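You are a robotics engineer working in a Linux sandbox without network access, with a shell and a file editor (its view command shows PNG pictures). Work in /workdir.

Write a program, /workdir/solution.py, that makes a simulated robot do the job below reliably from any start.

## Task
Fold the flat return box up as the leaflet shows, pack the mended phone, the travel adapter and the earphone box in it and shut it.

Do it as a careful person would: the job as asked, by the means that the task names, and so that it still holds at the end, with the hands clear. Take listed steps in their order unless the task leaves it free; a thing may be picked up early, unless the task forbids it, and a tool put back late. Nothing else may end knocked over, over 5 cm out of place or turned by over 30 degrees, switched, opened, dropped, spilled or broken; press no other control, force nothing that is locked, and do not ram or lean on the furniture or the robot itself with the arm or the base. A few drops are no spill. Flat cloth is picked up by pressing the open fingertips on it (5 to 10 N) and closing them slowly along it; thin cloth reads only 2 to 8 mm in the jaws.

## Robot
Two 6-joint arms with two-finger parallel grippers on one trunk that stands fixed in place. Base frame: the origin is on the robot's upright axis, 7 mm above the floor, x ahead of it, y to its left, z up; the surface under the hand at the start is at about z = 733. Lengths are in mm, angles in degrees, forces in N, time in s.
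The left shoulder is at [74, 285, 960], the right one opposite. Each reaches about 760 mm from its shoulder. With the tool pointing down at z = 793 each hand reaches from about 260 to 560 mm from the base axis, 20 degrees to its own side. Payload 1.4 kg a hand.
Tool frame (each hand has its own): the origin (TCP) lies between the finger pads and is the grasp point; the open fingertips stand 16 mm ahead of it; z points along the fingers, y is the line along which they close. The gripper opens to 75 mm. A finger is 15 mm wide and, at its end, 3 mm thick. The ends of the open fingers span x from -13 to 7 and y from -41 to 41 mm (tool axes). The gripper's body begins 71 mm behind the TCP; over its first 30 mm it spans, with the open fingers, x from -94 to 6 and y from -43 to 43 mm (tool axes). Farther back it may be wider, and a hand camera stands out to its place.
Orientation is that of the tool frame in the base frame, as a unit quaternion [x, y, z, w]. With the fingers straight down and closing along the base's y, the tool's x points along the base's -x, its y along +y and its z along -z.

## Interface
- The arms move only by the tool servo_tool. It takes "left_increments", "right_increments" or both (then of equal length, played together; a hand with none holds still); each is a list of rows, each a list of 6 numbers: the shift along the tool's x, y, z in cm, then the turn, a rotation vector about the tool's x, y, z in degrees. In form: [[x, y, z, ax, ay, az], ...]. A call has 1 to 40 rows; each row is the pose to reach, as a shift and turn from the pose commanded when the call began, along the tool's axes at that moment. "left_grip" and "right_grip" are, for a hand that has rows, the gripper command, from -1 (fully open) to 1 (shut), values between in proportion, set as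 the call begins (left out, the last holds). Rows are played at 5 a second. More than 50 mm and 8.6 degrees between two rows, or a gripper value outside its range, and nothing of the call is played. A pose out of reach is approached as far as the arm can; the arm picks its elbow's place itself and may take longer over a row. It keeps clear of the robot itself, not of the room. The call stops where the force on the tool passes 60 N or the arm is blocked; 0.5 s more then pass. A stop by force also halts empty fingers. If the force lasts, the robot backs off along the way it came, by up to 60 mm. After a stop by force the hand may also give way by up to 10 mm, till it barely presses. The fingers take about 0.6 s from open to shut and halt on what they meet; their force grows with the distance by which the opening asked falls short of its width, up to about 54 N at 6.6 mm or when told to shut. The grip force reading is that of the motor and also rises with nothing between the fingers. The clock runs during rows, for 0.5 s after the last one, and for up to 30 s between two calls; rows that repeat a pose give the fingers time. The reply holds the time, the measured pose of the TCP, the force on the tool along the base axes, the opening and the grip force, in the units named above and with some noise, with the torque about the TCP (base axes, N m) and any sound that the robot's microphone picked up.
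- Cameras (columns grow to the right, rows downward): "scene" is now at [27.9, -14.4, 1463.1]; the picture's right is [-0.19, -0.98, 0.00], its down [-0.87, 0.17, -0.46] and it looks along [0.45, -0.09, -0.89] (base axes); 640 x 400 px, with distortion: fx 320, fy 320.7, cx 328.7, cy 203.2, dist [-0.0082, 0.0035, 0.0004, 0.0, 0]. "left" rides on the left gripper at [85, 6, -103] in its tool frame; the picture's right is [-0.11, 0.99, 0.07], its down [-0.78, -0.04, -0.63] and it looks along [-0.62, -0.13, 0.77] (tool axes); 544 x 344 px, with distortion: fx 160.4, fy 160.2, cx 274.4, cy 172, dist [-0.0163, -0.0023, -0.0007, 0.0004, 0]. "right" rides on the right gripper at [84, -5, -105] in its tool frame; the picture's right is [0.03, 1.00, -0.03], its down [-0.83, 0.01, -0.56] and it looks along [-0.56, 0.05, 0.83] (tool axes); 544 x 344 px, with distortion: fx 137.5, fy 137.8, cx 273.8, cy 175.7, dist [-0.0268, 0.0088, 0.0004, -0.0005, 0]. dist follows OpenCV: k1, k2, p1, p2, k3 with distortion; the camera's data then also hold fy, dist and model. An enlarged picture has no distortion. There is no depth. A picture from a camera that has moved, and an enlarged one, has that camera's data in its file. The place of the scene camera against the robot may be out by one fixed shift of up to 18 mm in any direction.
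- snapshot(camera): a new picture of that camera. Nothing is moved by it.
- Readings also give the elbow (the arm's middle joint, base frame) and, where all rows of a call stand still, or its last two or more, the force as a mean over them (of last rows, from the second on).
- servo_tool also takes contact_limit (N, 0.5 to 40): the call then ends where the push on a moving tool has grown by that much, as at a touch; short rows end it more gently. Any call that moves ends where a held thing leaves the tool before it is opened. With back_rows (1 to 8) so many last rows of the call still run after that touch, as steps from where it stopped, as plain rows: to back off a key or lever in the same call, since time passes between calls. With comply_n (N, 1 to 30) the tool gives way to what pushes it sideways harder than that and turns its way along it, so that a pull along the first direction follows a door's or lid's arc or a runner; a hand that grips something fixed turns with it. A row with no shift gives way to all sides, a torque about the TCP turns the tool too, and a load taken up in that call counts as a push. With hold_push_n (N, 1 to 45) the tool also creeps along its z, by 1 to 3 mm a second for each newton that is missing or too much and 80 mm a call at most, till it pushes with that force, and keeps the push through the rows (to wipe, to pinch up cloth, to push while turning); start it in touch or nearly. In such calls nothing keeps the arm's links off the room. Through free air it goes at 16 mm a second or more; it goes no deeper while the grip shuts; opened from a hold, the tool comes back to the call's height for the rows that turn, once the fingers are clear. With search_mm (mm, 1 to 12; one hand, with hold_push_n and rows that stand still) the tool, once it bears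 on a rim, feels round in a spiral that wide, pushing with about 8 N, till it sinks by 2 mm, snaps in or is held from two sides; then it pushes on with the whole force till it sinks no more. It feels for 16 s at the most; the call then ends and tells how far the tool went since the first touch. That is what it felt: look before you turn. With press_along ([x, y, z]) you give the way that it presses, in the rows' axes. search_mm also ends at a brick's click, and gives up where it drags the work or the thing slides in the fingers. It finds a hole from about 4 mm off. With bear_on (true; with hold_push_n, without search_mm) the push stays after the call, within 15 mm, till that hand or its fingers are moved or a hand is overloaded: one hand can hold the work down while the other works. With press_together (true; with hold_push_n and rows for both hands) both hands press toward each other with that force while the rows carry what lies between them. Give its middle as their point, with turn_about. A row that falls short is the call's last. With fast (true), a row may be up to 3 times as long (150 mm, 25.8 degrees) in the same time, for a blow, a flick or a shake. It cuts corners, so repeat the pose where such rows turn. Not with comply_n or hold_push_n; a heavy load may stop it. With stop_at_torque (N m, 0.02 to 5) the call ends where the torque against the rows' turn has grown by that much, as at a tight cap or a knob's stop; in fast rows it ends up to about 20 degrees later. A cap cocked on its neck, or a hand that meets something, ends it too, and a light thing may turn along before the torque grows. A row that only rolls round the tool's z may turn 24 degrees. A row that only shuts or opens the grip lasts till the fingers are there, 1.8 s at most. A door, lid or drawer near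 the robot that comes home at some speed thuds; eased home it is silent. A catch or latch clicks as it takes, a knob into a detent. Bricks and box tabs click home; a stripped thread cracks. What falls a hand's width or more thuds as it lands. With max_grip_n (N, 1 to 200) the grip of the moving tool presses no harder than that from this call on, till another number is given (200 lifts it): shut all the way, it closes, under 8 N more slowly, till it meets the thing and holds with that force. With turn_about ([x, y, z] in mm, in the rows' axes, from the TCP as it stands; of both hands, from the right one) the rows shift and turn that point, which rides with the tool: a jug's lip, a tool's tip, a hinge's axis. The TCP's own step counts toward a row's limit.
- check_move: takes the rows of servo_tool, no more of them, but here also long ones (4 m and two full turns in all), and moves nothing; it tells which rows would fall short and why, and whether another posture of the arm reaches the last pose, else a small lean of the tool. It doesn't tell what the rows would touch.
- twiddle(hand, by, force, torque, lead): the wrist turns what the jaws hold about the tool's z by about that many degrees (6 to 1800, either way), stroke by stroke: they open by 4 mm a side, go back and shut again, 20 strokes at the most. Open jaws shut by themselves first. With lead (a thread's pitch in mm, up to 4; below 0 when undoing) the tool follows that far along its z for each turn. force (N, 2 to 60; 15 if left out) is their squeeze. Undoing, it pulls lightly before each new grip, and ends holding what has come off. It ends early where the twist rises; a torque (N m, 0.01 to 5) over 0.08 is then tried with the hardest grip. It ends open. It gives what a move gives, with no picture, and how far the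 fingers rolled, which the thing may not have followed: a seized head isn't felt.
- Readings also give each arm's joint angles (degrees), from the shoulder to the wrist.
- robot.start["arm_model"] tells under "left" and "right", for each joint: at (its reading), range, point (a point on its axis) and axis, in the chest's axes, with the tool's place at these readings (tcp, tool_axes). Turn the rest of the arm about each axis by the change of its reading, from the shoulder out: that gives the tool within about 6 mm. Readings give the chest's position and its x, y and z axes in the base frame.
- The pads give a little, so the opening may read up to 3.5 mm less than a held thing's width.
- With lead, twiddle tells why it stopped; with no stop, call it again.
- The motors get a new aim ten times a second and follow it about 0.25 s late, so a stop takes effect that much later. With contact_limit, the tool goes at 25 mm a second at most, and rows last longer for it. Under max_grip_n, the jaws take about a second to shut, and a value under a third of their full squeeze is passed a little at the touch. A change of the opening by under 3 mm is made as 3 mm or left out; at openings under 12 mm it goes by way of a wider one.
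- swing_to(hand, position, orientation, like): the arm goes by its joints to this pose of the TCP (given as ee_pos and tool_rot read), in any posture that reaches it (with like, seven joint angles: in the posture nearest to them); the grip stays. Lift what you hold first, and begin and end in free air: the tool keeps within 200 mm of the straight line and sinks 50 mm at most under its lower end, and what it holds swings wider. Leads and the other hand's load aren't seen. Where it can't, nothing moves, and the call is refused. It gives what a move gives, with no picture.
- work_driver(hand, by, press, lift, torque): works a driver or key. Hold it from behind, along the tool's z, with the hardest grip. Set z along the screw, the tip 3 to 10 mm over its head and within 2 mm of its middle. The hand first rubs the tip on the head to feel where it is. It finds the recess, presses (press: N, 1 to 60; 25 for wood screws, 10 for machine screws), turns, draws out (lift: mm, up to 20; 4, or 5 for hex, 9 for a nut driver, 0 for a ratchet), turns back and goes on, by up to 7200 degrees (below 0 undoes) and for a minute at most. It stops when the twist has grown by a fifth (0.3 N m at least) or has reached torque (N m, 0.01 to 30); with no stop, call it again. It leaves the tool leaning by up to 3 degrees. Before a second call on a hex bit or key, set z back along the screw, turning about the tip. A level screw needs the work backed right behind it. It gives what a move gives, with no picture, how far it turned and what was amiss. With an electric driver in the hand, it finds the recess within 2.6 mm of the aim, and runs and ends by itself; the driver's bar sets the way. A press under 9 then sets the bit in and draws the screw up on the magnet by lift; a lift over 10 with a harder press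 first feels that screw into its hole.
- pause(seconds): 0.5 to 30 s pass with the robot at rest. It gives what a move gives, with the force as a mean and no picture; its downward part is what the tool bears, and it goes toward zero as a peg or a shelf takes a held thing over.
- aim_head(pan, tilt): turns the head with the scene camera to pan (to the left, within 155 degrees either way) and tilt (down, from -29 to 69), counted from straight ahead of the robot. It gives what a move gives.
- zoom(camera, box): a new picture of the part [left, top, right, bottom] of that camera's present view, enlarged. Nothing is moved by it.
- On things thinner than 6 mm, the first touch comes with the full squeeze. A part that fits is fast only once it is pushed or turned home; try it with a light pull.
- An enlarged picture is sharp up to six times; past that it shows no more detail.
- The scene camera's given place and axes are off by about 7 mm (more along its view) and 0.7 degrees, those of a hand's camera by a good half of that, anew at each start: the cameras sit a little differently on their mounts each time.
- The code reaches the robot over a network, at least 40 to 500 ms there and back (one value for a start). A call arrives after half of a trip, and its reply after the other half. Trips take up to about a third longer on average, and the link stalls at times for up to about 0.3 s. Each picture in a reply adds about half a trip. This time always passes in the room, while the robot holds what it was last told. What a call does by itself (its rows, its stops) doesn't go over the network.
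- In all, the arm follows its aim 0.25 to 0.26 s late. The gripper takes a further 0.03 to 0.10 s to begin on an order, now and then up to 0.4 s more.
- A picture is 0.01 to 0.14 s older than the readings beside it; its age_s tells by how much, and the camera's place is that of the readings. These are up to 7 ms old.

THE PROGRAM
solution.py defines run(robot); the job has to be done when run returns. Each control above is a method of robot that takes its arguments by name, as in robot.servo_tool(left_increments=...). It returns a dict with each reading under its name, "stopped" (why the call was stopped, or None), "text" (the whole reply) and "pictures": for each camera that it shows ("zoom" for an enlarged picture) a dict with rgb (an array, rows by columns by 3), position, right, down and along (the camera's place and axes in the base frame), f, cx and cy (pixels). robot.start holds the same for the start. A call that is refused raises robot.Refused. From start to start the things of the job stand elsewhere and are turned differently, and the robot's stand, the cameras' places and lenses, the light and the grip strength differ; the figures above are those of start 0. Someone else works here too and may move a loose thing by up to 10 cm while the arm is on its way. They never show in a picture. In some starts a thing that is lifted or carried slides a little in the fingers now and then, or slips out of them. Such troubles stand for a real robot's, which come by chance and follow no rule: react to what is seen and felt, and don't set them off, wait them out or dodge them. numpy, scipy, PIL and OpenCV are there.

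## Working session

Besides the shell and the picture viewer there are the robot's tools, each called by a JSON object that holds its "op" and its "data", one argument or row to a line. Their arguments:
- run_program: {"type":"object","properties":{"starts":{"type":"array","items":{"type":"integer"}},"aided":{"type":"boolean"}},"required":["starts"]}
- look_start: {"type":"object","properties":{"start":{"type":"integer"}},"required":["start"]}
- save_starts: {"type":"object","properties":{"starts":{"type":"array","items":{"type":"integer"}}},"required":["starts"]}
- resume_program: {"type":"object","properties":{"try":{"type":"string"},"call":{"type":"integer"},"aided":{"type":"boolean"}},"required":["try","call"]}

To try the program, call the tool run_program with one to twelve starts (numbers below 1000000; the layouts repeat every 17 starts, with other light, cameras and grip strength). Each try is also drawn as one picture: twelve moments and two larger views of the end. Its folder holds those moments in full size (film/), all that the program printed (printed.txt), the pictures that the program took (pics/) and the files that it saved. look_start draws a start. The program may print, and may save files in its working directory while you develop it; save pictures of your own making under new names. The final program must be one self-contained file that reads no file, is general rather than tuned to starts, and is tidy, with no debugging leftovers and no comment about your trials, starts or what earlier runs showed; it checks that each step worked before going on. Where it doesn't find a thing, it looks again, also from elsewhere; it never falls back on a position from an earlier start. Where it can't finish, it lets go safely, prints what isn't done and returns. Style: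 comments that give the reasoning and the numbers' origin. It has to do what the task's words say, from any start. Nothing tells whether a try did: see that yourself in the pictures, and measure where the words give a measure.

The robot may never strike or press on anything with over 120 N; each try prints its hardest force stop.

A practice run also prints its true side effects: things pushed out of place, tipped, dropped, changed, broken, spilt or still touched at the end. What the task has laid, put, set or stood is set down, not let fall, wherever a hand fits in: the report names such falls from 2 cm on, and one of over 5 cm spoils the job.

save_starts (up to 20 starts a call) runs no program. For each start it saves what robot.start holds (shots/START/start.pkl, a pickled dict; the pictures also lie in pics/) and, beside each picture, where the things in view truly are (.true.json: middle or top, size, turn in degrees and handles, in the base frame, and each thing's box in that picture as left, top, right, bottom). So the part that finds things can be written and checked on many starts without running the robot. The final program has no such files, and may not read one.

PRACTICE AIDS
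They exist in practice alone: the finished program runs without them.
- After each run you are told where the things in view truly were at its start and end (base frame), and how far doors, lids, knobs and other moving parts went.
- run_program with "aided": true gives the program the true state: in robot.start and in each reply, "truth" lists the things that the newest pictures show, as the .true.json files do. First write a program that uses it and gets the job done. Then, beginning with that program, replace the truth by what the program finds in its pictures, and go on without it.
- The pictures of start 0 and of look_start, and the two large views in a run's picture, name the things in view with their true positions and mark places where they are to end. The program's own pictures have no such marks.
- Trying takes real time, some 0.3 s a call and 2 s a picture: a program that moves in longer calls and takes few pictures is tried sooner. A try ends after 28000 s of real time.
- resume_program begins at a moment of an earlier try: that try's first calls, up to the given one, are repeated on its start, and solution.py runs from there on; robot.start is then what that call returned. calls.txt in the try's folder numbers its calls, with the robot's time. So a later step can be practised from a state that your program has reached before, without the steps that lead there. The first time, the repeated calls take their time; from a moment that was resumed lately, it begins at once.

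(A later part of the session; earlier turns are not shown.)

View /workdir/pics/a.png

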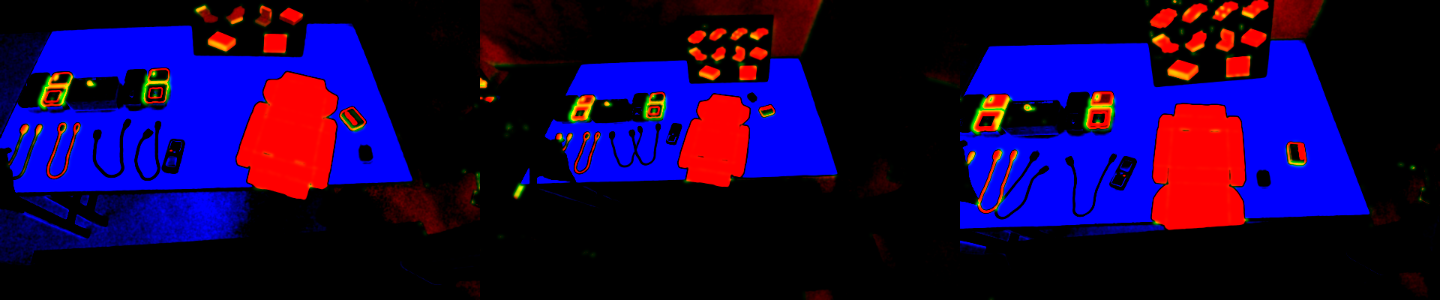

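```bash
cd /workdir && ls && wc -l src/*.py exp/*.py && cat mk.sh sh.sh && cat src/kin.py src/model.py
```

```text
__pycache__
an1.py
cal1.py
cal2.py
cal3.py
cal4.py
cal5.py
dry.py
ed.py
exp
geo.py
lay.py
lg.py
mk.sh
mont.py
off.py
old
ortho.py
pics
reach.py
runs
sh.sh
shots
solution.py
src
start0
stops.py
t.py
t1.py
t2.py
t3.py
tr.py
  277 src/arm.py
   32 src/dev.py
  202 src/eyes.py
  310 src/job.py
  126 src/kin.py
   79 src/model.py
   31 exp/aid.py
   46 exp/base0.py
   68 exp/base1.py
   77 exp/base2.py
   28 exp/e1.py
   17 exp/e10.py
   17 exp/e11.py
   27 exp/e12.py
   24 exp/e2.py
   12 exp/e3.py
   32 exp/e4.py
   41 exp/e5.py
   21 exp/e6.py
   21 exp/e7.py
   13 exp/e8.py
   23 exp/e9.py
    9 exp/p1.py
 1533 total
#!/bin/bash
cd /workdir
(cat src/kin.py src/model.py src/arm.py src/job.py src/dev.py exp/base2.py exp/aid.py; echo "DRY=False; STRICT=True"; cat "$@") > /workdir/solution.py
python3 -m py_compile /workdir/solution.py
#!/bin/bash
cd /workdir; d=$(ls -d runs/*|tail -1); echo $d; cat $d/notes.txt; ls $d/pics/*zoom.png >/dev/null 2>&1 && python3 mont.py ${1:-4} ${2:-360} $d/pics/*zoom.png
import re

import numpy as np
import cv2
from scipy.optimize import differential_evolution
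from scipy.spatial.transform import Rotation


def unit(v):
    v = np.asarray(v, float)
    return v / np.linalg.norm(v)


def rotv(v):
    """Rotation matrix of a rotation vector in radians."""
    return cv2.Rodrigues(np.asarray(v, float).reshape(3, 1))[0]


def rot(axis, deg):
    return rotv(unit(axis) * np.radians(deg))


def rotvec_of(m):
    return Rotation.from_matrix(m).as_rotvec()


def pose(r=np.eye(3), p=(0, 0, 0)):
    t = np.eye(4)
    t[:3, :3] = r
    t[:3, 3] = p
    return t


def inv(t):
    return pose(t[:3, :3].T, -t[:3, :3].T @ t[:3, 3])


def apply(t, pts):
    """Points moved by a pose; a stack of poses gives a stack of point sets."""
    shift = t[:3, 3] if t.ndim == 2 else t[:, None, :3, 3]
    return np.asarray(pts, float) @ np.swapaxes(t[..., :3, :3], -1, -2) + shift


def turn_about(axis, point, deg):
    """The turn about a line, for one angle or an array of them (Rodrigues' formula)."""
    g = np.zeros((4, 4))
    g[:3, :3] = np.cross(np.eye(3), unit(axis))
    g[:3, 3] = -g[:3, :3] @ np.asarray(point, float)
    a = np.radians(deg)
    return np.eye(4) + np.multiply.outer(np.sin(a), g) + np.multiply.outer(1 - np.cos(a), g @ g)


def blend(a, b, s):
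    return pose(a[:3, :3] @ rotv(s * rotvec_of(a[:3, :3].T @ b[:3, :3])), a[:3, 3] * (1 - s) + b[:3, 3] * s)


def gap(a, b):
    """Distance (mm) and angle (degrees) between two poses."""
    c = (np.trace(a[:3, :3].T @ b[:3, :3]) - 1) / 2
    return np.linalg.norm(a[:3, 3] - b[:3, 3]), np.degrees(np.arccos(np.clip(c, -1, 1)))


EX, EY, EZ = np.eye(3)
REAL = [0, 1, 3, 4, 5, 6]      # the third of the seven joint readings is a dummy


class Kinematics:
    """One arm as robot.start["arm_model"] describes it, in the base frame."""

    def __init__(self, model, chest):
        self.at = np.array(model["at"])[REAL]
        self.range = np.array(model["range"])[REAL]
        self.point = np.array(model["point"])[REAL] + chest
        self.axis = np.array([unit(model["axis"][i]) for i in REAL])
        axes = Rotation.from_matrix(np.array(model["tool_axes"]).T).as_matrix()
        self.tool = pose(axes, np.array(model["tcp"]) + chest)

    def chain(self, q):
        """Tool pose, and each joint's point and axis, at joint angles q."""
        t, points, axes = np.eye(4), [], []
        for p, a, d in zip(self.point, self.axis, np.radians(q - self.at)):
            points.append(t[:3, :3] @ p + t[:3, 3])
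            axes.append(t[:3, :3] @ a)
            r = rotv(a * d)
            t = t @ pose(r, p - r @ p)
        return t @ self.tool, np.array(points), np.array(axes)

    def forward(self, q):
        return self.chain(q)[0]

    def jacobian(self, q):
        t, points, axes = self.chain(q)
        return t, np.vstack([np.cross(axes, t[:3, 3] - points).T, axes.T])

    def inverse(self, target, q):
        """Joint angles near q that give the pose (ranges are not applied), or None."""
        q = np.array(q, float)
        w = np.array([1, 1, 1, 200, 200, 200.0])
        for _ in range(20):
            t, j = self.jacobian(q)
            e = np.r_[target[:3, 3] - t[:3, 3], cv2.Rodrigues(target[:3, :3] @ t[:3, :3].T)[0].ravel()] * w
            if np.abs(e).max() < 0.02:
                return q
            j = j * w[:, None]
            step = np.degrees(np.linalg.solve(j.T @ j + 4.0 * np.eye(6), j.T @ e))
            q += step * min(1.0, 20.0 / np.abs(step).max())
        return None

    def margin(self, q):
        """Degrees left to the nearest joint stop."""
        return -90.0 if q is None else float(np.minimum(q - self.range[:, 0], self.range[:, 1] - q).min())


def shifted(t, by):
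    return pose(t[:3, :3], t[:3, 3] + by)


def flat_pose(x, y, z, yaw):
    """A level pose, or a stack of them."""
    t = turn_about((0, 0, 1), (0, 0, 0), yaw)
    t[..., 0, 3], t[..., 1, 3], t[..., 2, 3] = x, y, z
    return t


def yaw_of(t):
    return np.degrees(np.arctan2(t[1, 0], t[0, 0]))


# ---------------------------------------------------------------- the box
# Box frame: origin on the table under the middle of the floor panel, x toward the lid, y to the left, z up.
# The die-cut (mm) was measured in enlarged pictures of the flat blank.
CARD = 3.0
HALF_X, HALF_Y, WALL = 71.5, 91.5, 49.2


def _both_halves(points):
    return points + [(x, -y) for x, y in points[::-1]]


def _panels():
    """name: (parent, a point of the crease, the axis of the fold, the flat outline counter-clockwise)."""
    p = {"floor": (None, None, None, _both_halves([(71.5, 91.5), (-71.5, 91.5)])),
         "front": ("floor", (-71.5, 0), EY, _both_halves([(-71.5, 92.8), (-120.7, 92.8)])),
         "top": ("front", (-120.7, 0), EY, _both_halves([(-120.7, 88.6), (-127.4, 88.6)])),
         "inner": ("top", (-127.4, 0), EY, _both_halves([(-127.4, 88.6), (-174.3, 85.6), (-174.3, 67.5), (-177.3, 65.5),
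                                                         (-177.3, 35), (-174.3, 33)])),
         "back": ("floor", (71.5, 0), -EY, _both_halves([(121, 91.5), (71.5, 91.5)])),
         "lid": ("back", (121, 0), -EY, _both_halves([(253.5, 87.2), (121, 87.2)])),
         "flap": ("lid", (253.5, 0), -EY, _both_halves([(293.5, 72), (253.5, 82)]))}
    for s, side in ((1, "left"), (-1, "right")):
        def half(points):
            return [(x, s * y) for x, y in points][::s]
        p[side + " side"] = ("floor", (0, s * 91.5), s * EX, half([(68.5, 91.5), (68.5, 140.6), (-68.5, 140.6), (-68.5, 91.5)]))
        p[side + " front ear"] = (side + " side", (-68.3, 0), EY,
                                  half([(-68.3, 94.7), (-68.3, 138.5), (-108.3, 138.5), (-128, 128.3), (-128, 94.7)]))
        p[side + " back ear"] = (side + " side", (68.3, 0), -EY,
                                 half([(125.3, 94.8), (125.3, 128.4), (105.7, 138.5), (68.3, 138.5), (68.3, 94.8)]))
        p[side + " wing"] = ("lid", (0, s * 87.2), s * EX,
                             half([(247.3, 87.2), (232.5, 127.7), (172.4, 127.7), (156.6, 120), (143.7, 111.5), (135, 103.5),
                                   (129, 94.5), (127.5, 87.2)]))
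    return p


PANELS = _panels()
FOLDS = [n for n in PANELS if n != "floor"]
SLOTS = [[(-67, y0), (-67, y1), (-62.3, y1), (-62.3, y0)] for y0, y1 in ((32, 68.6), (-68.6, -32))]


def panel_poses(angles):
    """Each panel's motion from its place in the flat blank, in the box frame.

    "rock" folds the back crease the other way round: the tray tips up and the back wall stays where it is.
    """
    out = {}
    for name, (parent, point, axis, _) in PANELS.items():
        if parent is None:
            out[name] = turn_about(EY, (HALF_X, 0, CARD / 2), angles.get("rock", 0.0))
        else:
            fold = turn_about(axis, (*point, CARD / 2), angles.get(name, 0.0))
            out[name] = fold if name == "back" else out[parent] @ fold
    return out


def _cut_edges(spacing=4.0):
    """Points along the cut edges of each panel, with their outward normals."""
    out = {}
    outlines = {n: np.array(v[3], np.float32) for n, v in PANELS.items()}
    for name, outline in outlines.items():
        rows = []
        for k, loop in enumerate([outline] + ([np.array(s) for s in SLOTS] if name == "floor" else [])):
            for a, b in zip(loop, np.roll(loop, -1, 0)):
                length = np.linalg.norm(b - a)
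                normal = np.array([b[1] - a[1], a[0] - b[0]]) / length
                count = int((length - 3) / spacing)
                for i in range(count):
                    p = a + (b - a) * (0.5 + (i - (count - 1) / 2) * spacing / length)
                    probe = tuple(float(v) for v in p + 0.8 * normal)
                    if k or all(cv2.pointPolygonTest(o, probe, False) < 0 for o in outlines.values()):
                        rows.append([*p, CARD / 2, *normal, 0])
        out[name] = np.array(rows).reshape(-1, 6)
    return out


CUT_EDGES = _cut_edges()
CORNERS = {name: np.array([(*p, z) for p in panel[3] for z in (0, CARD)]) for name, panel in PANELS.items()}
```

```bash
cd /workdir && cat src/eyes.py src/arm.py src/dev.py
```

```text
# ---------------------------------------------------------------- cameras
class View:
    """A picture with its lens and the pose of its camera (x right, y down, z along)."""

    def __init__(self, picture):
        self.rgb = np.asarray(picture["rgb"], np.float32)
        self.f = np.array([picture["f"], picture.get("fy", picture["f"])], float)
        self.centre = np.array([picture["cx"], picture["cy"]], float)
        self.dist = np.array(picture.get("dist", np.zeros(5)), float)
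        axes = np.array([picture["right"], picture["down"], picture["along"]], float).T
        self.given = pose(Rotation.from_matrix(axes).as_matrix(), picture["position"])
        self.pose = self.given
        self.size = np.array(self.rgb.shape[1::-1])

    def project(self, points, camera=None):
        """Pixels of points; those behind the camera or far outside its view come out far off the picture."""
        c = apply(inv(self.pose if camera is None else camera), points)
        z = np.maximum(c[..., 2], 1e-3)
        x, y = c[..., 0] / z, c[..., 1] / z
        k1, k2, p1, p2 = self.dist[:4]
        r2 = np.minimum(x * x + y * y, 6.0)
        k = 1 + k1 * r2 + k2 * r2 * r2
        near = r2 < 6.0
        return np.stack([x * k + near * (2 * p1 * x * y + p2 * (r2 + 2 * x * x)),
                         y * k + near * (2 * p2 * x * y + p1 * (r2 + 2 * y * y))], -1) * self.f + self.centre

    def rays(self, pixels):
        matrix = np.array([[self.f[0], 0, self.centre[0]], [0, self.f[1], self.centre[1]], [0, 0, 1]])
        xy = cv2.undistortPoints(np.asarray(pixels, float).reshape(-1, 1, 2), matrix, self.dist).reshape(-1, 2)
        return np.c_[xy, np.ones(len(xy))] @ self.pose[:3, :3].T

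    def on_plane(self, pixels, z):
        d = self.rays(pixels)
        return self.pose[:3, 3] + d * ((z - self.pose[2, 3]) / d[:, 2:])

    def inside(self, pixels, border=2):
        return ((pixels > border) & (pixels < self.size - 1 - border)).all(-1)


def sample(image, pixels):
    p = np.clip(pixels, -10, 3000).astype(np.float32)
    return cv2.remap(image, p[..., 0], p[..., 1], cv2.INTER_LINEAR, borderMode=cv2.BORDER_REPLICATE)


def twist(v):
    """A small motion from three shifts (mm) and three turns (degrees)."""
    return pose(rotv(np.radians(v[3:6])), v[:3])


def tone_of(rgb):
    """Warmth (log red/blue), greenness and log brightness: a colour cast or the light only shifts these."""
    r, g, b = np.moveaxis(np.log(cv2.GaussianBlur(rgb, (0, 0), 0.8) + 8), -1, 0)
    return np.stack([r - b, g - (r + b) / 2, (r + g + b) / 3], -1)


def ramp(x, low, high):
    return np.clip((x - low) / (high - low), 0, 1)


def disc(radius):
    return cv2.getStructuringElement(cv2.MORPH_ELLIPSE, (2 * int(radius) + 1,) * 2)


def silhouette(shape, solids):
    """Mask of convex solids, each given by the pixels of its corners."""
    mask = np.zeros(shape, np.uint8)
    for corners in solids:
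        cv2.fillConvexPoly(mask, cv2.convexHull(np.int32(np.clip(corners, -1500, 2000) * 16)), 1, shift=4)
    return mask


def masked_sum(image, mask):
    return cv2.mean(image, mask)[0] * cv2.countNonZero(mask)


def search(score, guess, bounds, rounds=45):
    """Maximise a score of many parameter sets at once; where it is indifferent, stay near the guess."""
    guess, bounds = np.array(guess, float), np.array(bounds, float)
    span = bounds[:, 1] - bounds[:, 0]

    def cost(p):
        return 60 * (((p.T - guess) / span) ** 2).sum(1) - score(p)
    start = np.clip(guess, bounds[:, 0] + 0.01, bounds[:, 1] - 0.01)
    best = differential_evolution(cost, bounds, x0=start, popsize=10, maxiter=rounds, tol=0, mutation=(0.4, 0.9), recombination=0.8,
                                  seed=0, polish=False, vectorized=True, updating="deferred")
    return best.x, -best.fun


class Sight:
    """A picture sorted by colour against the blue-grey table, which fills much of every picture."""

    def __init__(self, view, table, card):
        self.view = view
        tone = tone_of(view.rgb)
        near = (np.abs(tone - table) < (0.11, 0.06, 0.4)).all(-1)
        self.tone = tone - (np.median(tone[near], 0) if near.mean() > 0.05 else table)
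        self.warmth, green, self.light = np.moveaxis(self.tone.astype(np.float32), -1, 0)
        # Grey things (arms, floor, adapter) are about 0.22 warmer than the table, the card about 0.6.
        self.table = ramp(np.abs(self.warmth), 0.16, 0.09) * ramp(np.abs(green), 0.1, 0.05) \
            * ramp(self.light, -0.6, -0.4) * ramp(self.light, 0.3, 0.18)
        self.card = ramp(self.warmth / card, 0.5, 0.7) * ramp(self.warmth / card, 2.1, 1.8)
        self.orange = ramp(self.warmth / card, 1.6, 1.9)
        # What is neither may hide the card, so it hardly counts against it.
        self.evidence = np.float32(1.05 * self.card - 0.95 * self.table - 0.05)
        # The open flutes make a cut edge a dark line.
        lines = cv2.morphologyEx(self.light, cv2.MORPH_BLACKHAT, disc(5))
        self.flutes = cv2.GaussianBlur(np.float32(ramp(lines, 0.05, 0.45) * cv2.dilate(self.card, disc(3))), (0, 0), 1.5)

    def fit_box(self, box, angles, ranges, shift, turn):
        """The box's place, and the folds named in ranges, that explain the picture best; also the fit's score."""
        view, names = self.view, list(ranges)

        def place(p):
            poses = panel_poses({**angles, **dict(zip(names, p[3:]))})
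            return {name: flat_pose(p[0], p[1], box[2, 3], p[2]) @ t for name, t in poses.items()}

        def score(p):
            poses = place(p)
            corners = [view.project(apply(t, CORNERS[name])) for name, t in poses.items()]
            total = np.array([masked_sum(self.evidence, silhouette(self.card.shape, c)) for c in zip(*corners)])
            for name in [n for n in names if len(CUT_EDGES.get(n, ()))]:
                t, edge = poses[name], CUT_EDGES[name]
                points = apply(t, edge[:, :3])
                to_eye = view.pose[:3, 3] - points
                facing = (edge[:, 3:] @ np.swapaxes(t[:, :3, :3], 1, 2) * to_eye).sum(-1) / np.linalg.norm(to_eye, axis=-1)
                total += 30 * (sample(self.flutes, view.project(points)) * ramp(facing, 0.2, 0.7)).sum(1)
            return total

        guess = [box[0, 3], box[1, 3], yaw_of(box)]
        bounds = [(g - d, g + d) for g, d in zip(guess, (shift, shift, turn))] + list(ranges.values())
        p, best = search(score, guess + [angles[n] for n in names], bounds)
        return flat_pose(p[0], p[1], box[2, 3], p[2]), {**angles, **dict(zip(names, p[3:]))}, best

    def box_mask(self, box, angles):
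        return silhouette(self.card.shape, [self.view.project(apply(box @ t, CORNERS[n])) for n, t in panel_poses(angles).items()])

    def misfit(self, box, angles):
        """The share of the outline that has table just inside it or card just outside."""
        mask = self.box_mask(box, angles)
        inner = cv2.erode(mask, disc(3)) - cv2.erode(mask, disc(6))
        outer = cv2.dilate(mask, disc(6)) - cv2.dilate(mask, disc(3))
        wrong = masked_sum(self.table, inner) + masked_sum(self.card, outer)
        return (wrong + 20) / (wrong + masked_sum(self.card, inner) + 20)


BLANK_EDGES = np.vstack(list(CUT_EDGES.values()))


def blank_edges(view, camera, reach):
    """Where the flat blank's edges show within so many pixels of their predicted places."""
    points, normals = BLANK_EDGES[:, :3].copy(), BLANK_EDGES[:, 3:]
    # An edge turned away shows its upper rim; of one that faces the camera, the upper third still looks like card.
    points[:, 2] = np.where(((camera[:3, 3] - points) * normals).sum(1) > 0, 1.9, CARD)
    pixels = view.project(points, camera)
    along = view.project(points + np.cross(EZ, normals), camera) - pixels
    out = np.c_[along[:, 1], -along[:, 0]] / (np.linalg.norm(along, axis=1)[:, None] + 1e-9)
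    out *= np.sign(((view.project(points + normals, camera) - pixels) * out).sum(1))[:, None]
    steps = np.arange(-reach - 3, reach + 3.01, 0.5)
    profile = sample(view.rgb, pixels[:, None] + steps[None, :, None] * out[:, None])
    warmth = profile[..., 0] - profile[..., 2]
    drop, steps = warmth[:, :-4] - warmth[:, 4:], steps[2:-2]
    rows, window = np.arange(len(points)), np.arange(-4, 5)
    peak = 4 + (drop * np.exp(-0.5 * (steps / reach) ** 2))[:, 4:-4].argmax(1)
    weights = np.clip(drop[rows[:, None], peak[:, None] + window] - 0.2 * drop[rows, peak][:, None], 0, None)
    found = pixels + (steps[peak] + 0.5 * (weights @ window) / (weights.sum(1) + 1e-9))[:, None] * out
    bluer_outside = profile[rows, peak + 7, 2] > 1.05 * profile[rows, peak - 3, 2]
    good = view.inside(found, 4) & view.inside(pixels) & (drop[rows, peak] > 12) & bluer_outside
    return points[good], found[good], out[good]


def aim_at_blank(view, camera):
    """Turn a roughly known camera (box frame) so that the flat blank's outline falls on the card's."""
    warmth = cv2.GaussianBlur(view.rgb[..., 0] - view.rgb[..., 2], (0, 0), 2.5)
    probes = np.stack([BLANK_EDGES[::2, :3] + side * BLANK_EDGES[::2, 3:] for side in (-8, 8)])

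    def contrast(candidate):
        pixels = view.project(probes, candidate)
        within, without = sample(warmth, pixels)
        return ((within - without) * view.inside(pixels).all(0)).sum()
    return max((camera @ twist(np.array([0, 0, 0, a, b, roll])) for roll in range(-6, 7, 3)
                for a in np.arange(-14, 14.1, 1.4) for b in np.arange(-11.2, 11.3, 1.4)), key=contrast)


def locate_camera(view, camera):
    """The camera's pose in the frame of the flat blank, with its covariance; None if the edges don't match."""
    for reach in (10, 8, 5, 3, 2, 2):
        points, found, out = blank_edges(view, camera, reach)
        if len(points) < 60:
            return None

        def residuals(motion):
            return ((view.project(points, camera @ twist(motion)) - found) * out).sum(1)
        for _ in range(3):
            r = residuals(np.zeros(6))
            j = np.stack([(residuals(0.01 * e) - r) / 0.01 for e in np.eye(6)], 1)
            weight = 1 / (1 + (4 * r / reach) ** 2)
            normal = j.T @ (j * weight[:, None])
            camera = camera @ twist(-np.linalg.solve(normal + 0.01 * reach ** 2 * np.eye(6), j.T @ (weight * r)))
    # An edge is found to about half a pixel.
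    return (camera, 0.25 * np.linalg.inv(normal + 1e-6 * np.eye(6))) if np.median(np.abs(r)) < 0.5 else None


# ---------------------------------------------------------------- arms
DOWN = np.diag([-1.0, 1.0, -1.0])            # fingers straight down, closing along y
TIP = np.array([0.0, 0.0, 16.0])             # the fingertips in the tool frame
OPEN = 75.0
# The joints act as springs (N m per radian): a lead of J^T F / stiffness gives the force F within a fifth.
STIFFNESS = np.array([80, 80, 80, 10, 10, 10.0])
# Degrees by which a joint trails its aim through friction; first guess, refined from each free move.
FRICTION = np.array([0.3, 1.15, 0.9, 0.7, 0.55, 0.55])
# Expected size of the reading's errors: joint zeros (degrees), place of the arm's foot (mm), camera mount
# (mm, degrees) and sag (degrees per N m).
ERROR_SIZE = np.r_[[1, 1, 1, 4, 3, 3], [15] * 3, [3] * 3, [0.4] * 3, [0.01, 0.15, 0.15, 0.7, 1, 0.1]]
ERROR_MEAN = np.r_[np.zeros(15), [0, 0.06, 0.05, 0.5, 0.9, 0]]


class Failed(Exception):
    """A step that could not be done."""


class Arm:
    """One arm: maps true poses to the motors' readings, and keeps track of what it was told."""

    adrift = False       # after a stop the commanded pose is known only to some millimetres

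    def __init__(self, name, start):
        self.name = name
        self.sign = 1 if name == "left" else -1
        self.kin = Kinematics(start["arm_model"][name], np.array(start["chest position"]))
        self.errors = ERROR_MEAN.copy()
        self.sightings = []
        self.read(start)
        self.mount = inv(self.reading) @ View(start["pictures"][name]).given
        self.commanded = self.reading
        self.q_goal = self.q.copy()
        self.slide = np.zeros(6)             # -1..1: the way each joint last moved
        self.push = np.zeros(3)              # force that the fingertips are asked to exert
        self.trim = np.zeros(6)
        self.lag_sums = np.tile(np.diag([3.0, 6.0]), (6, 1, 1)), np.c_[3.0 * FRICTION, np.zeros(6)]

    def read(self, reply):
        self.reading = pose(Rotation.from_quat(reply[self.name + "_tool_rot"]).as_matrix(), reply[self.name + "_ee_pos"])
        q = np.array(reply[self.name + "_joint angles"], float)[REAL]
        # The angles are rounded to 0.1 degrees; the position reading is finer.
        t, j = self.kin.jacobian(q)
        j = np.radians(j[:3])
        self.q = q + j.T @ np.linalg.solve(j @ j.T + 3 * np.eye(3), self.reading[:3, 3] - t[:3, 3])
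        self.force = np.array(reply[self.name + "_force"], float)
        self.width = float(reply[self.name + "_width"])

    def gravity(self, q):
        """Rough torque of the arm's own weight on each joint (N m); only its shape matters."""
        t, p, a = self.kin.chain(q)
        centres = np.array([p[0], (p[1] + p[2]) / 2, (p[2] + p[3]) / 2, p[4], p[5], apply(t, (-44, 0, -95))])
        mass = np.array([0, 1.5, 1.0, 0.45, 0.4, 0.6])
        moment = np.cumsum((centres * mass[:, None])[::-1], 0)[::-1] - p * np.cumsum(mass[::-1])[::-1, None]
        return 0.00981 * (moment[:, 0] * a[:, 1] - moment[:, 1] * a[:, 0])

    def true_pose(self, q, errors=None, load=None):
        e = self.errors if errors is None else errors
        t = self.kin.forward(q + e[:6] + e[15:] * (self.gravity(q) if load is None else load))
        t[:3, 3] += e[6:9]
        return t

    def solve(self, target, near=None):
        """Motor angles that truly put the tool at the target, or None."""
        near = self.q_goal if near is None else near
        q = self.kin.inverse(pose(target[:3, :3], target[:3, 3] - self.errors[6:9]), near + self.errors[:6])
        return None if q is None else q - self.errors[:6] - self.errors[15:] * self.gravity(q - self.errors[:6])

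    def reach(self, target, near):
        """Like solve, but far out the fingers point outward as much as it takes to keep the elbow bent."""
        tip = apply(target, TIP)
        across = np.cross(tip - self.kin.point[0], EZ)
        for tilt in np.arange(0, 40, 1.5):
            q = self.solve(turn_about(across, tip, tilt) @ target, near)
            if q is not None and q[2] > 38:
                return q
        return None

    def margin(self, q):
        """Degrees to the nearest joint stop, by the reading or in truth."""
        return -90.0 if q is None else min(self.kin.margin(q), self.kin.margin(q + self.errors[:6]))

    @property
    def now(self):
        return self.true_pose(self.q)

    @property
    def goal(self):
        return self.true_pose(self.q_goal)

    def stay(self):
        """Take the place where the arm has come to rest as its goal."""
        self.q_goal = self.q.copy()
        return self.now

    def camera(self, q):
        return self.true_pose(q) @ self.mount @ twist(self.errors[9:15])

    def lag(self):
        """Per joint: degrees lost to friction, and a constant lag."""
        return np.linalg.solve(self.lag_sums[0], self.lag_sums[1][..., None])[..., 0].T

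    def friction_scale(self, q):
        """The shoulder's friction grows with its load, by about 8 percent per N m."""
        scale = np.ones(6)
        scale[1] = 1 + 0.08 * (abs(self.gravity(q)[1]) - 10)
        return scale

    def aim(self, q, push):
        """Take q as the next goal; returns the pose to command so that the arm gets there despite friction."""
        self.slide = np.clip(self.slide + (q - self.q_goal) / 0.15, -1, 1)
        self.q_goal, self.push = q, push
        t, j = self.kin.jacobian(q)
        torque = (j[:3].T @ push + j[3:].T @ np.cross(t[:3, :3] @ TIP, push)) / 1000
        friction, constant = self.lag()
        self.q_aim = q + friction * self.friction_scale(q) * self.slide + constant + self.trim \
            + np.degrees(torque / STIFFNESS)
        self.q_aim = np.clip(self.q_aim, self.kin.range[:, 0] + 0.7, self.kin.range[:, 1] - 0.7)
        return self.kin.forward(self.q_aim)

    def learn_friction(self, moved):
        """After a move through free air, what the joints still lack is their friction."""
        x = np.c_[self.slide * self.friction_scale(self.q), np.ones(6)]
        use = moved & (np.abs(self.q - self.q_goal) < 1.2)
        self.lag_sums[0][use] += (x[:, :, None] * x[:, None, :])[use]
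        self.lag_sums[1][use] += (x * (self.q_aim - self.q)[:, None])[use]

    def calibrate(self):
        """Fit the errors to all sightings (motor angles, true camera pose, its covariance)."""
        loads = [self.gravity(s[0]) for s in self.sightings]
        # The joints' play (about 0.7 mm, 0.15 degrees at the camera) adds to each picture's own uncertainty.
        play = np.diag([0.7] * 3 + [0.15] * 3) ** 2
        white = [np.linalg.inv(np.linalg.cholesky(s[2] + play)) for s in self.sightings]

        def residuals(z):
            e = ERROR_MEAN + z * ERROR_SIZE
            mount = self.mount @ twist(e[9:15])
            d = [inv(s[1]) @ self.true_pose(s[0], e, g) @ mount for s, g in zip(self.sightings, loads)]
            return np.array([w @ np.r_[t[:3, 3], np.degrees(cv2.Rodrigues(t[:3, :3])[0].ravel())] for w, t in zip(white, d)])

        z = (self.errors - ERROR_MEAN) / ERROR_SIZE
        for turn in range(5):
            r = residuals(z)
            weight = np.repeat(1 / (1 + (r ** 2).sum(1) / (1e6 if turn < 2 else 30)), 6)
            j = np.stack([(residuals(z + 0.01 * e) - r).ravel() / 0.01 for e in np.eye(len(z))], 1)
            z = z - np.linalg.solve(j.T @ (j * weight[:, None]) + np.eye(len(z)), j.T @ (weight * r.ravel()) + z)
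        self.errors = ERROR_MEAN + z * ERROR_SIZE
        return np.sqrt((residuals(z) ** 2).mean(1))


class Rig:
    """Both arms and the cameras."""

    carrying = False

    def __init__(self, robot):
        self.robot = robot
        self.left, self.right = Arm("left", robot.start), Arm("right", robot.start)
        self.arms = (self.left, self.right)
        self.heard = ""

    def other(self, arm):
        return self.right if arm is self.left else self.left

    def take(self, reply):
        for arm in self.arms:
            arm.read(reply)
        self.heard += " ".join(line for line in reply["text"].splitlines() if "sound" in line or "hear" in line)

    def play(self, aims, grips=None):
        """Send one commanded pose per row for each arm named. False if the robot stopped on the way."""
        while aims:
            count = min(40, max(len(rows) for rows in aims.values()))
            call = {}
            for arm, rows in aims.items():
                rows = (rows + rows[-1:] * count)[:count]
                steps = [inv(arm.commanded) @ t for t in rows]
                call[arm.name + "_increments"] = [np.r_[t[:3, 3] / 10, np.degrees(rotvec_of(t[:3, :3]))].tolist() for t in steps]
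                if grips and arm in grips:
                    call[arm.name + "_grip"] = float(np.clip(1 - 2 * grips[arm] / OPEN, -1, 1))
                if any(d > 48 or a > 8.3 for d, a in map(gap, [arm.commanded] + rows, rows)):
                    call["fast"] = True      # friction leads that change sign can lengthen a row
                arm.commanded = rows[-1]
            reply = self.robot.servo_tool(**call)
            self.take(reply)
            if not reply["stopped"] and not any("out of reach" in key for key in reply):
                aims = {arm: rows[count:] for arm, rows in aims.items() if len(rows) > count}
                continue
            # Any stop makes both arms take their measured poses as their commands.
            self.left.adrift = self.right.adrift = True
            if "left the tool" in str(reply["stopped"]) and not self.carrying:
                # Card that only slid between the jaws counts as a lost load: go on from that row.
                row = int((re.findall(r"row (\d+)", reply["stopped"]) or [count])[0]) - 1
                rest = {arm: aims.get(arm, [])[row:] or [arm.commanded] for arm in self.arms}
                aims = {arm: [blend(arm.reading, rows[0], s) for s in (0.25, 0.5, 0.75)] + rows for arm, rows in rest.items()}
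                for arm in self.arms:
                    arm.commanded = arm.reading
                continue
            self.robot.note("STOP", reply["stopped"], [reply[k] for k in reply if "out of reach" in k])  # DEV
            if STRICT: raise Failed("stop")  # DEV
            for arm in self.arms:
                arm.commanded, arm.q_goal, arm.push = arm.reading, arm.q.copy(), np.zeros(3)
            return False
        return True

    def move(self, paths, speed=110.0, push=None, grip=None, dwell=0, free=False):
        """Move arms through true poses at so many mm/s. paths, push and grip are dicts by arm.

        push is one force, or one for each pose of the path; it stays until another is given.
        """
        aims, moved = {}, {}
        for arm, path in paths.items():
            path = [path] if isinstance(path, np.ndarray) else list(path)
            forces = np.broadcast_to(np.asarray((push or {}).get(arm, arm.push), float), (len(path), 3))
            rows, a, fa, q = [], arm.goal, arm.push, arm.q_goal
            for b, fb in zip(path, forces):
                distance, angle = gap(a, b)
                n = max(1, int(np.ceil(max(distance / (speed / 5), angle / 5, np.linalg.norm(fb - fa) / 4) - 0.01)))
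                steps = np.arange(1.0, n + 1)
                if b is path[-1] and distance / n > 12:      # the soft arm overshoots a sudden halt
                    steps = np.r_[steps[:-1], n - 0.5, n - 0.2, n - 0.06, n]
                for s in steps / n:
                    q = arm.reach(blend(a, b, s), q)
                    if arm.kin.margin(q) < 0:
                        raise Failed(f"the {arm.name} arm cannot reach a pose")
                    rows.append((q, fa + (fb - fa) * s))
                a, fa = b, fb
            aims[arm] = rows
        for arm, rows in aims.items():
            track = np.array([arm.q_goal] + [r[0] for r in rows])
            arm.trim = np.where(np.abs(track - track[0]).max(0) > 2, 0, arm.trim)
            last = track[-1] - track[max(0, len(track) - 4)]
            moved[arm] = (np.abs(last) > 1) & ((track[-1] - track[-2]) * np.sign(last) > 0.2)
            aims[arm] = [arm.aim(*r) for r in rows + rows[-1:] * dwell]
        done = self.play(aims, grip)
        if done and free and dwell:
            for arm in aims:
                arm.learn_friction(moved[arm])
        return done

    def settle(self, arm, within=1.5):
        """In free air: nudge the joints that rest off their goal."""
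        for _ in range(3):
            if np.linalg.norm(apply(arm.now, TIP) - apply(arm.goal, TIP)) < within:
                return
            lack = arm.q_goal - arm.q
            off = np.abs(lack) > np.array([0.1, 0.1, 0.12, 0.25, 0.25, 0.5])
            same = off & (np.sign(lack) == arm.slide)
            arm.trim = np.where(same, np.clip(arm.trim + lack, -1, 1), np.where(off, 0, arm.trim))
            arm.slide = np.where(off, np.sign(lack), arm.slide)
            # A joint at rest holds half as much again as a sliding one: one row of extra lead breaks it loose.
            kick = 0.5 * FRICTION * arm.slide * off
            last = arm.aim(arm.q_goal, arm.push)
            self.play({arm: [arm.kin.forward(arm.q_aim + kick), last, last]})

    def hand_view(self, arm, box=None):
        """A picture of the hand's camera, placed by the calibrated arm."""
        if box is None:
            view = View(self.robot.snapshot(camera=arm.name)["pictures"][arm.name])
        else:
            view = View(self.robot.zoom(camera=arm.name, box=box)["pictures"]["zoom"])
        q = arm.kin.inverse(view.given @ inv(arm.mount), arm.q)
        view.q = arm.q if q is None else q
        view.pose = arm.camera(view.q)
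        return view

    def anchor(self, arm):
        """In free air: rows are relative, so restate the commanded pose by the one call that takes it whole."""
        try:
            self.take(self.robot.swing_to(hand=arm.name, position=arm.commanded[:3, 3].tolist(), like=np.insert(arm.q, 2, 0).tolist(),
                                          orientation=Rotation.from_matrix(arm.commanded[:3, :3]).as_quat().tolist()))
            arm.adrift = False
        except self.robot.Refused:
            self.robot.note("ANCHOR REFUSED")  # DEV
            pass

import pickle, time, traceback
class Rec:
    """dev only: records calls"""
    def __init__(s, robot):
        s.r=robot; s.start=robot.start; s.Refused=robot.Refused; s.log=[('start',{},s.strip(robot.start),None)]; s.tag=None; s.truth={}; s.upd(robot.start); s.txt=[]
    def strip(s,r):
        o={k:v for k,v in r.items() if k!='pictures'}
        o['pictures']={c:{k:v for k,v in p.items() if k!='rgb'} for c,p in r.get('pictures',{}).items()}
        return o
    def upd(s,r):
        s.seen=set()
        for t in r.get('truth') or []:
            n=t['name'].replace('flat return box ','').replace('flat return box','box'); s.truth[n]=t; s.seen.add(n)
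    def __getattr__(s,n):
        f=getattr(s.r,n)
        def g(**k):
            r=f(**k); s.log.append((n,k,s.strip(r),s.tag)); s.upd(r); return r
        return g
    def note(s,*a):
        s.txt.append('[%d] '%(len(s.log)-1)+' '.join(str(np.round(x,1).tolist()) if isinstance(x,(np.ndarray,float)) else str(x) for x in a))
    def angles(s):
        return ' '.join('%s=%.0f'%(''.join(w[0] for w in n.split()) if n!='lid' else 'lid',s.truth[n]['now']) for n in sorted(s.seen) if 'now' in s.truth[n] and abs(s.truth[n]['now'])>0.5)
    def save(s):
        pickle.dump(s.log,open('log.pkl','wb')); open('notes.txt','w').write('\n'.join(s.txt)+'\n')
def run(robot):
    global REC
    REC=Rec(robot)
    try: main(REC)
    except Exception:
        import sys; e=sys.exc_info(); REC.txt.append('EXC %r '%e[1]+' '.join(f.name+':%d'%f.lineno for f in traceback.extract_tb(e[2])))
    REC.save()
```

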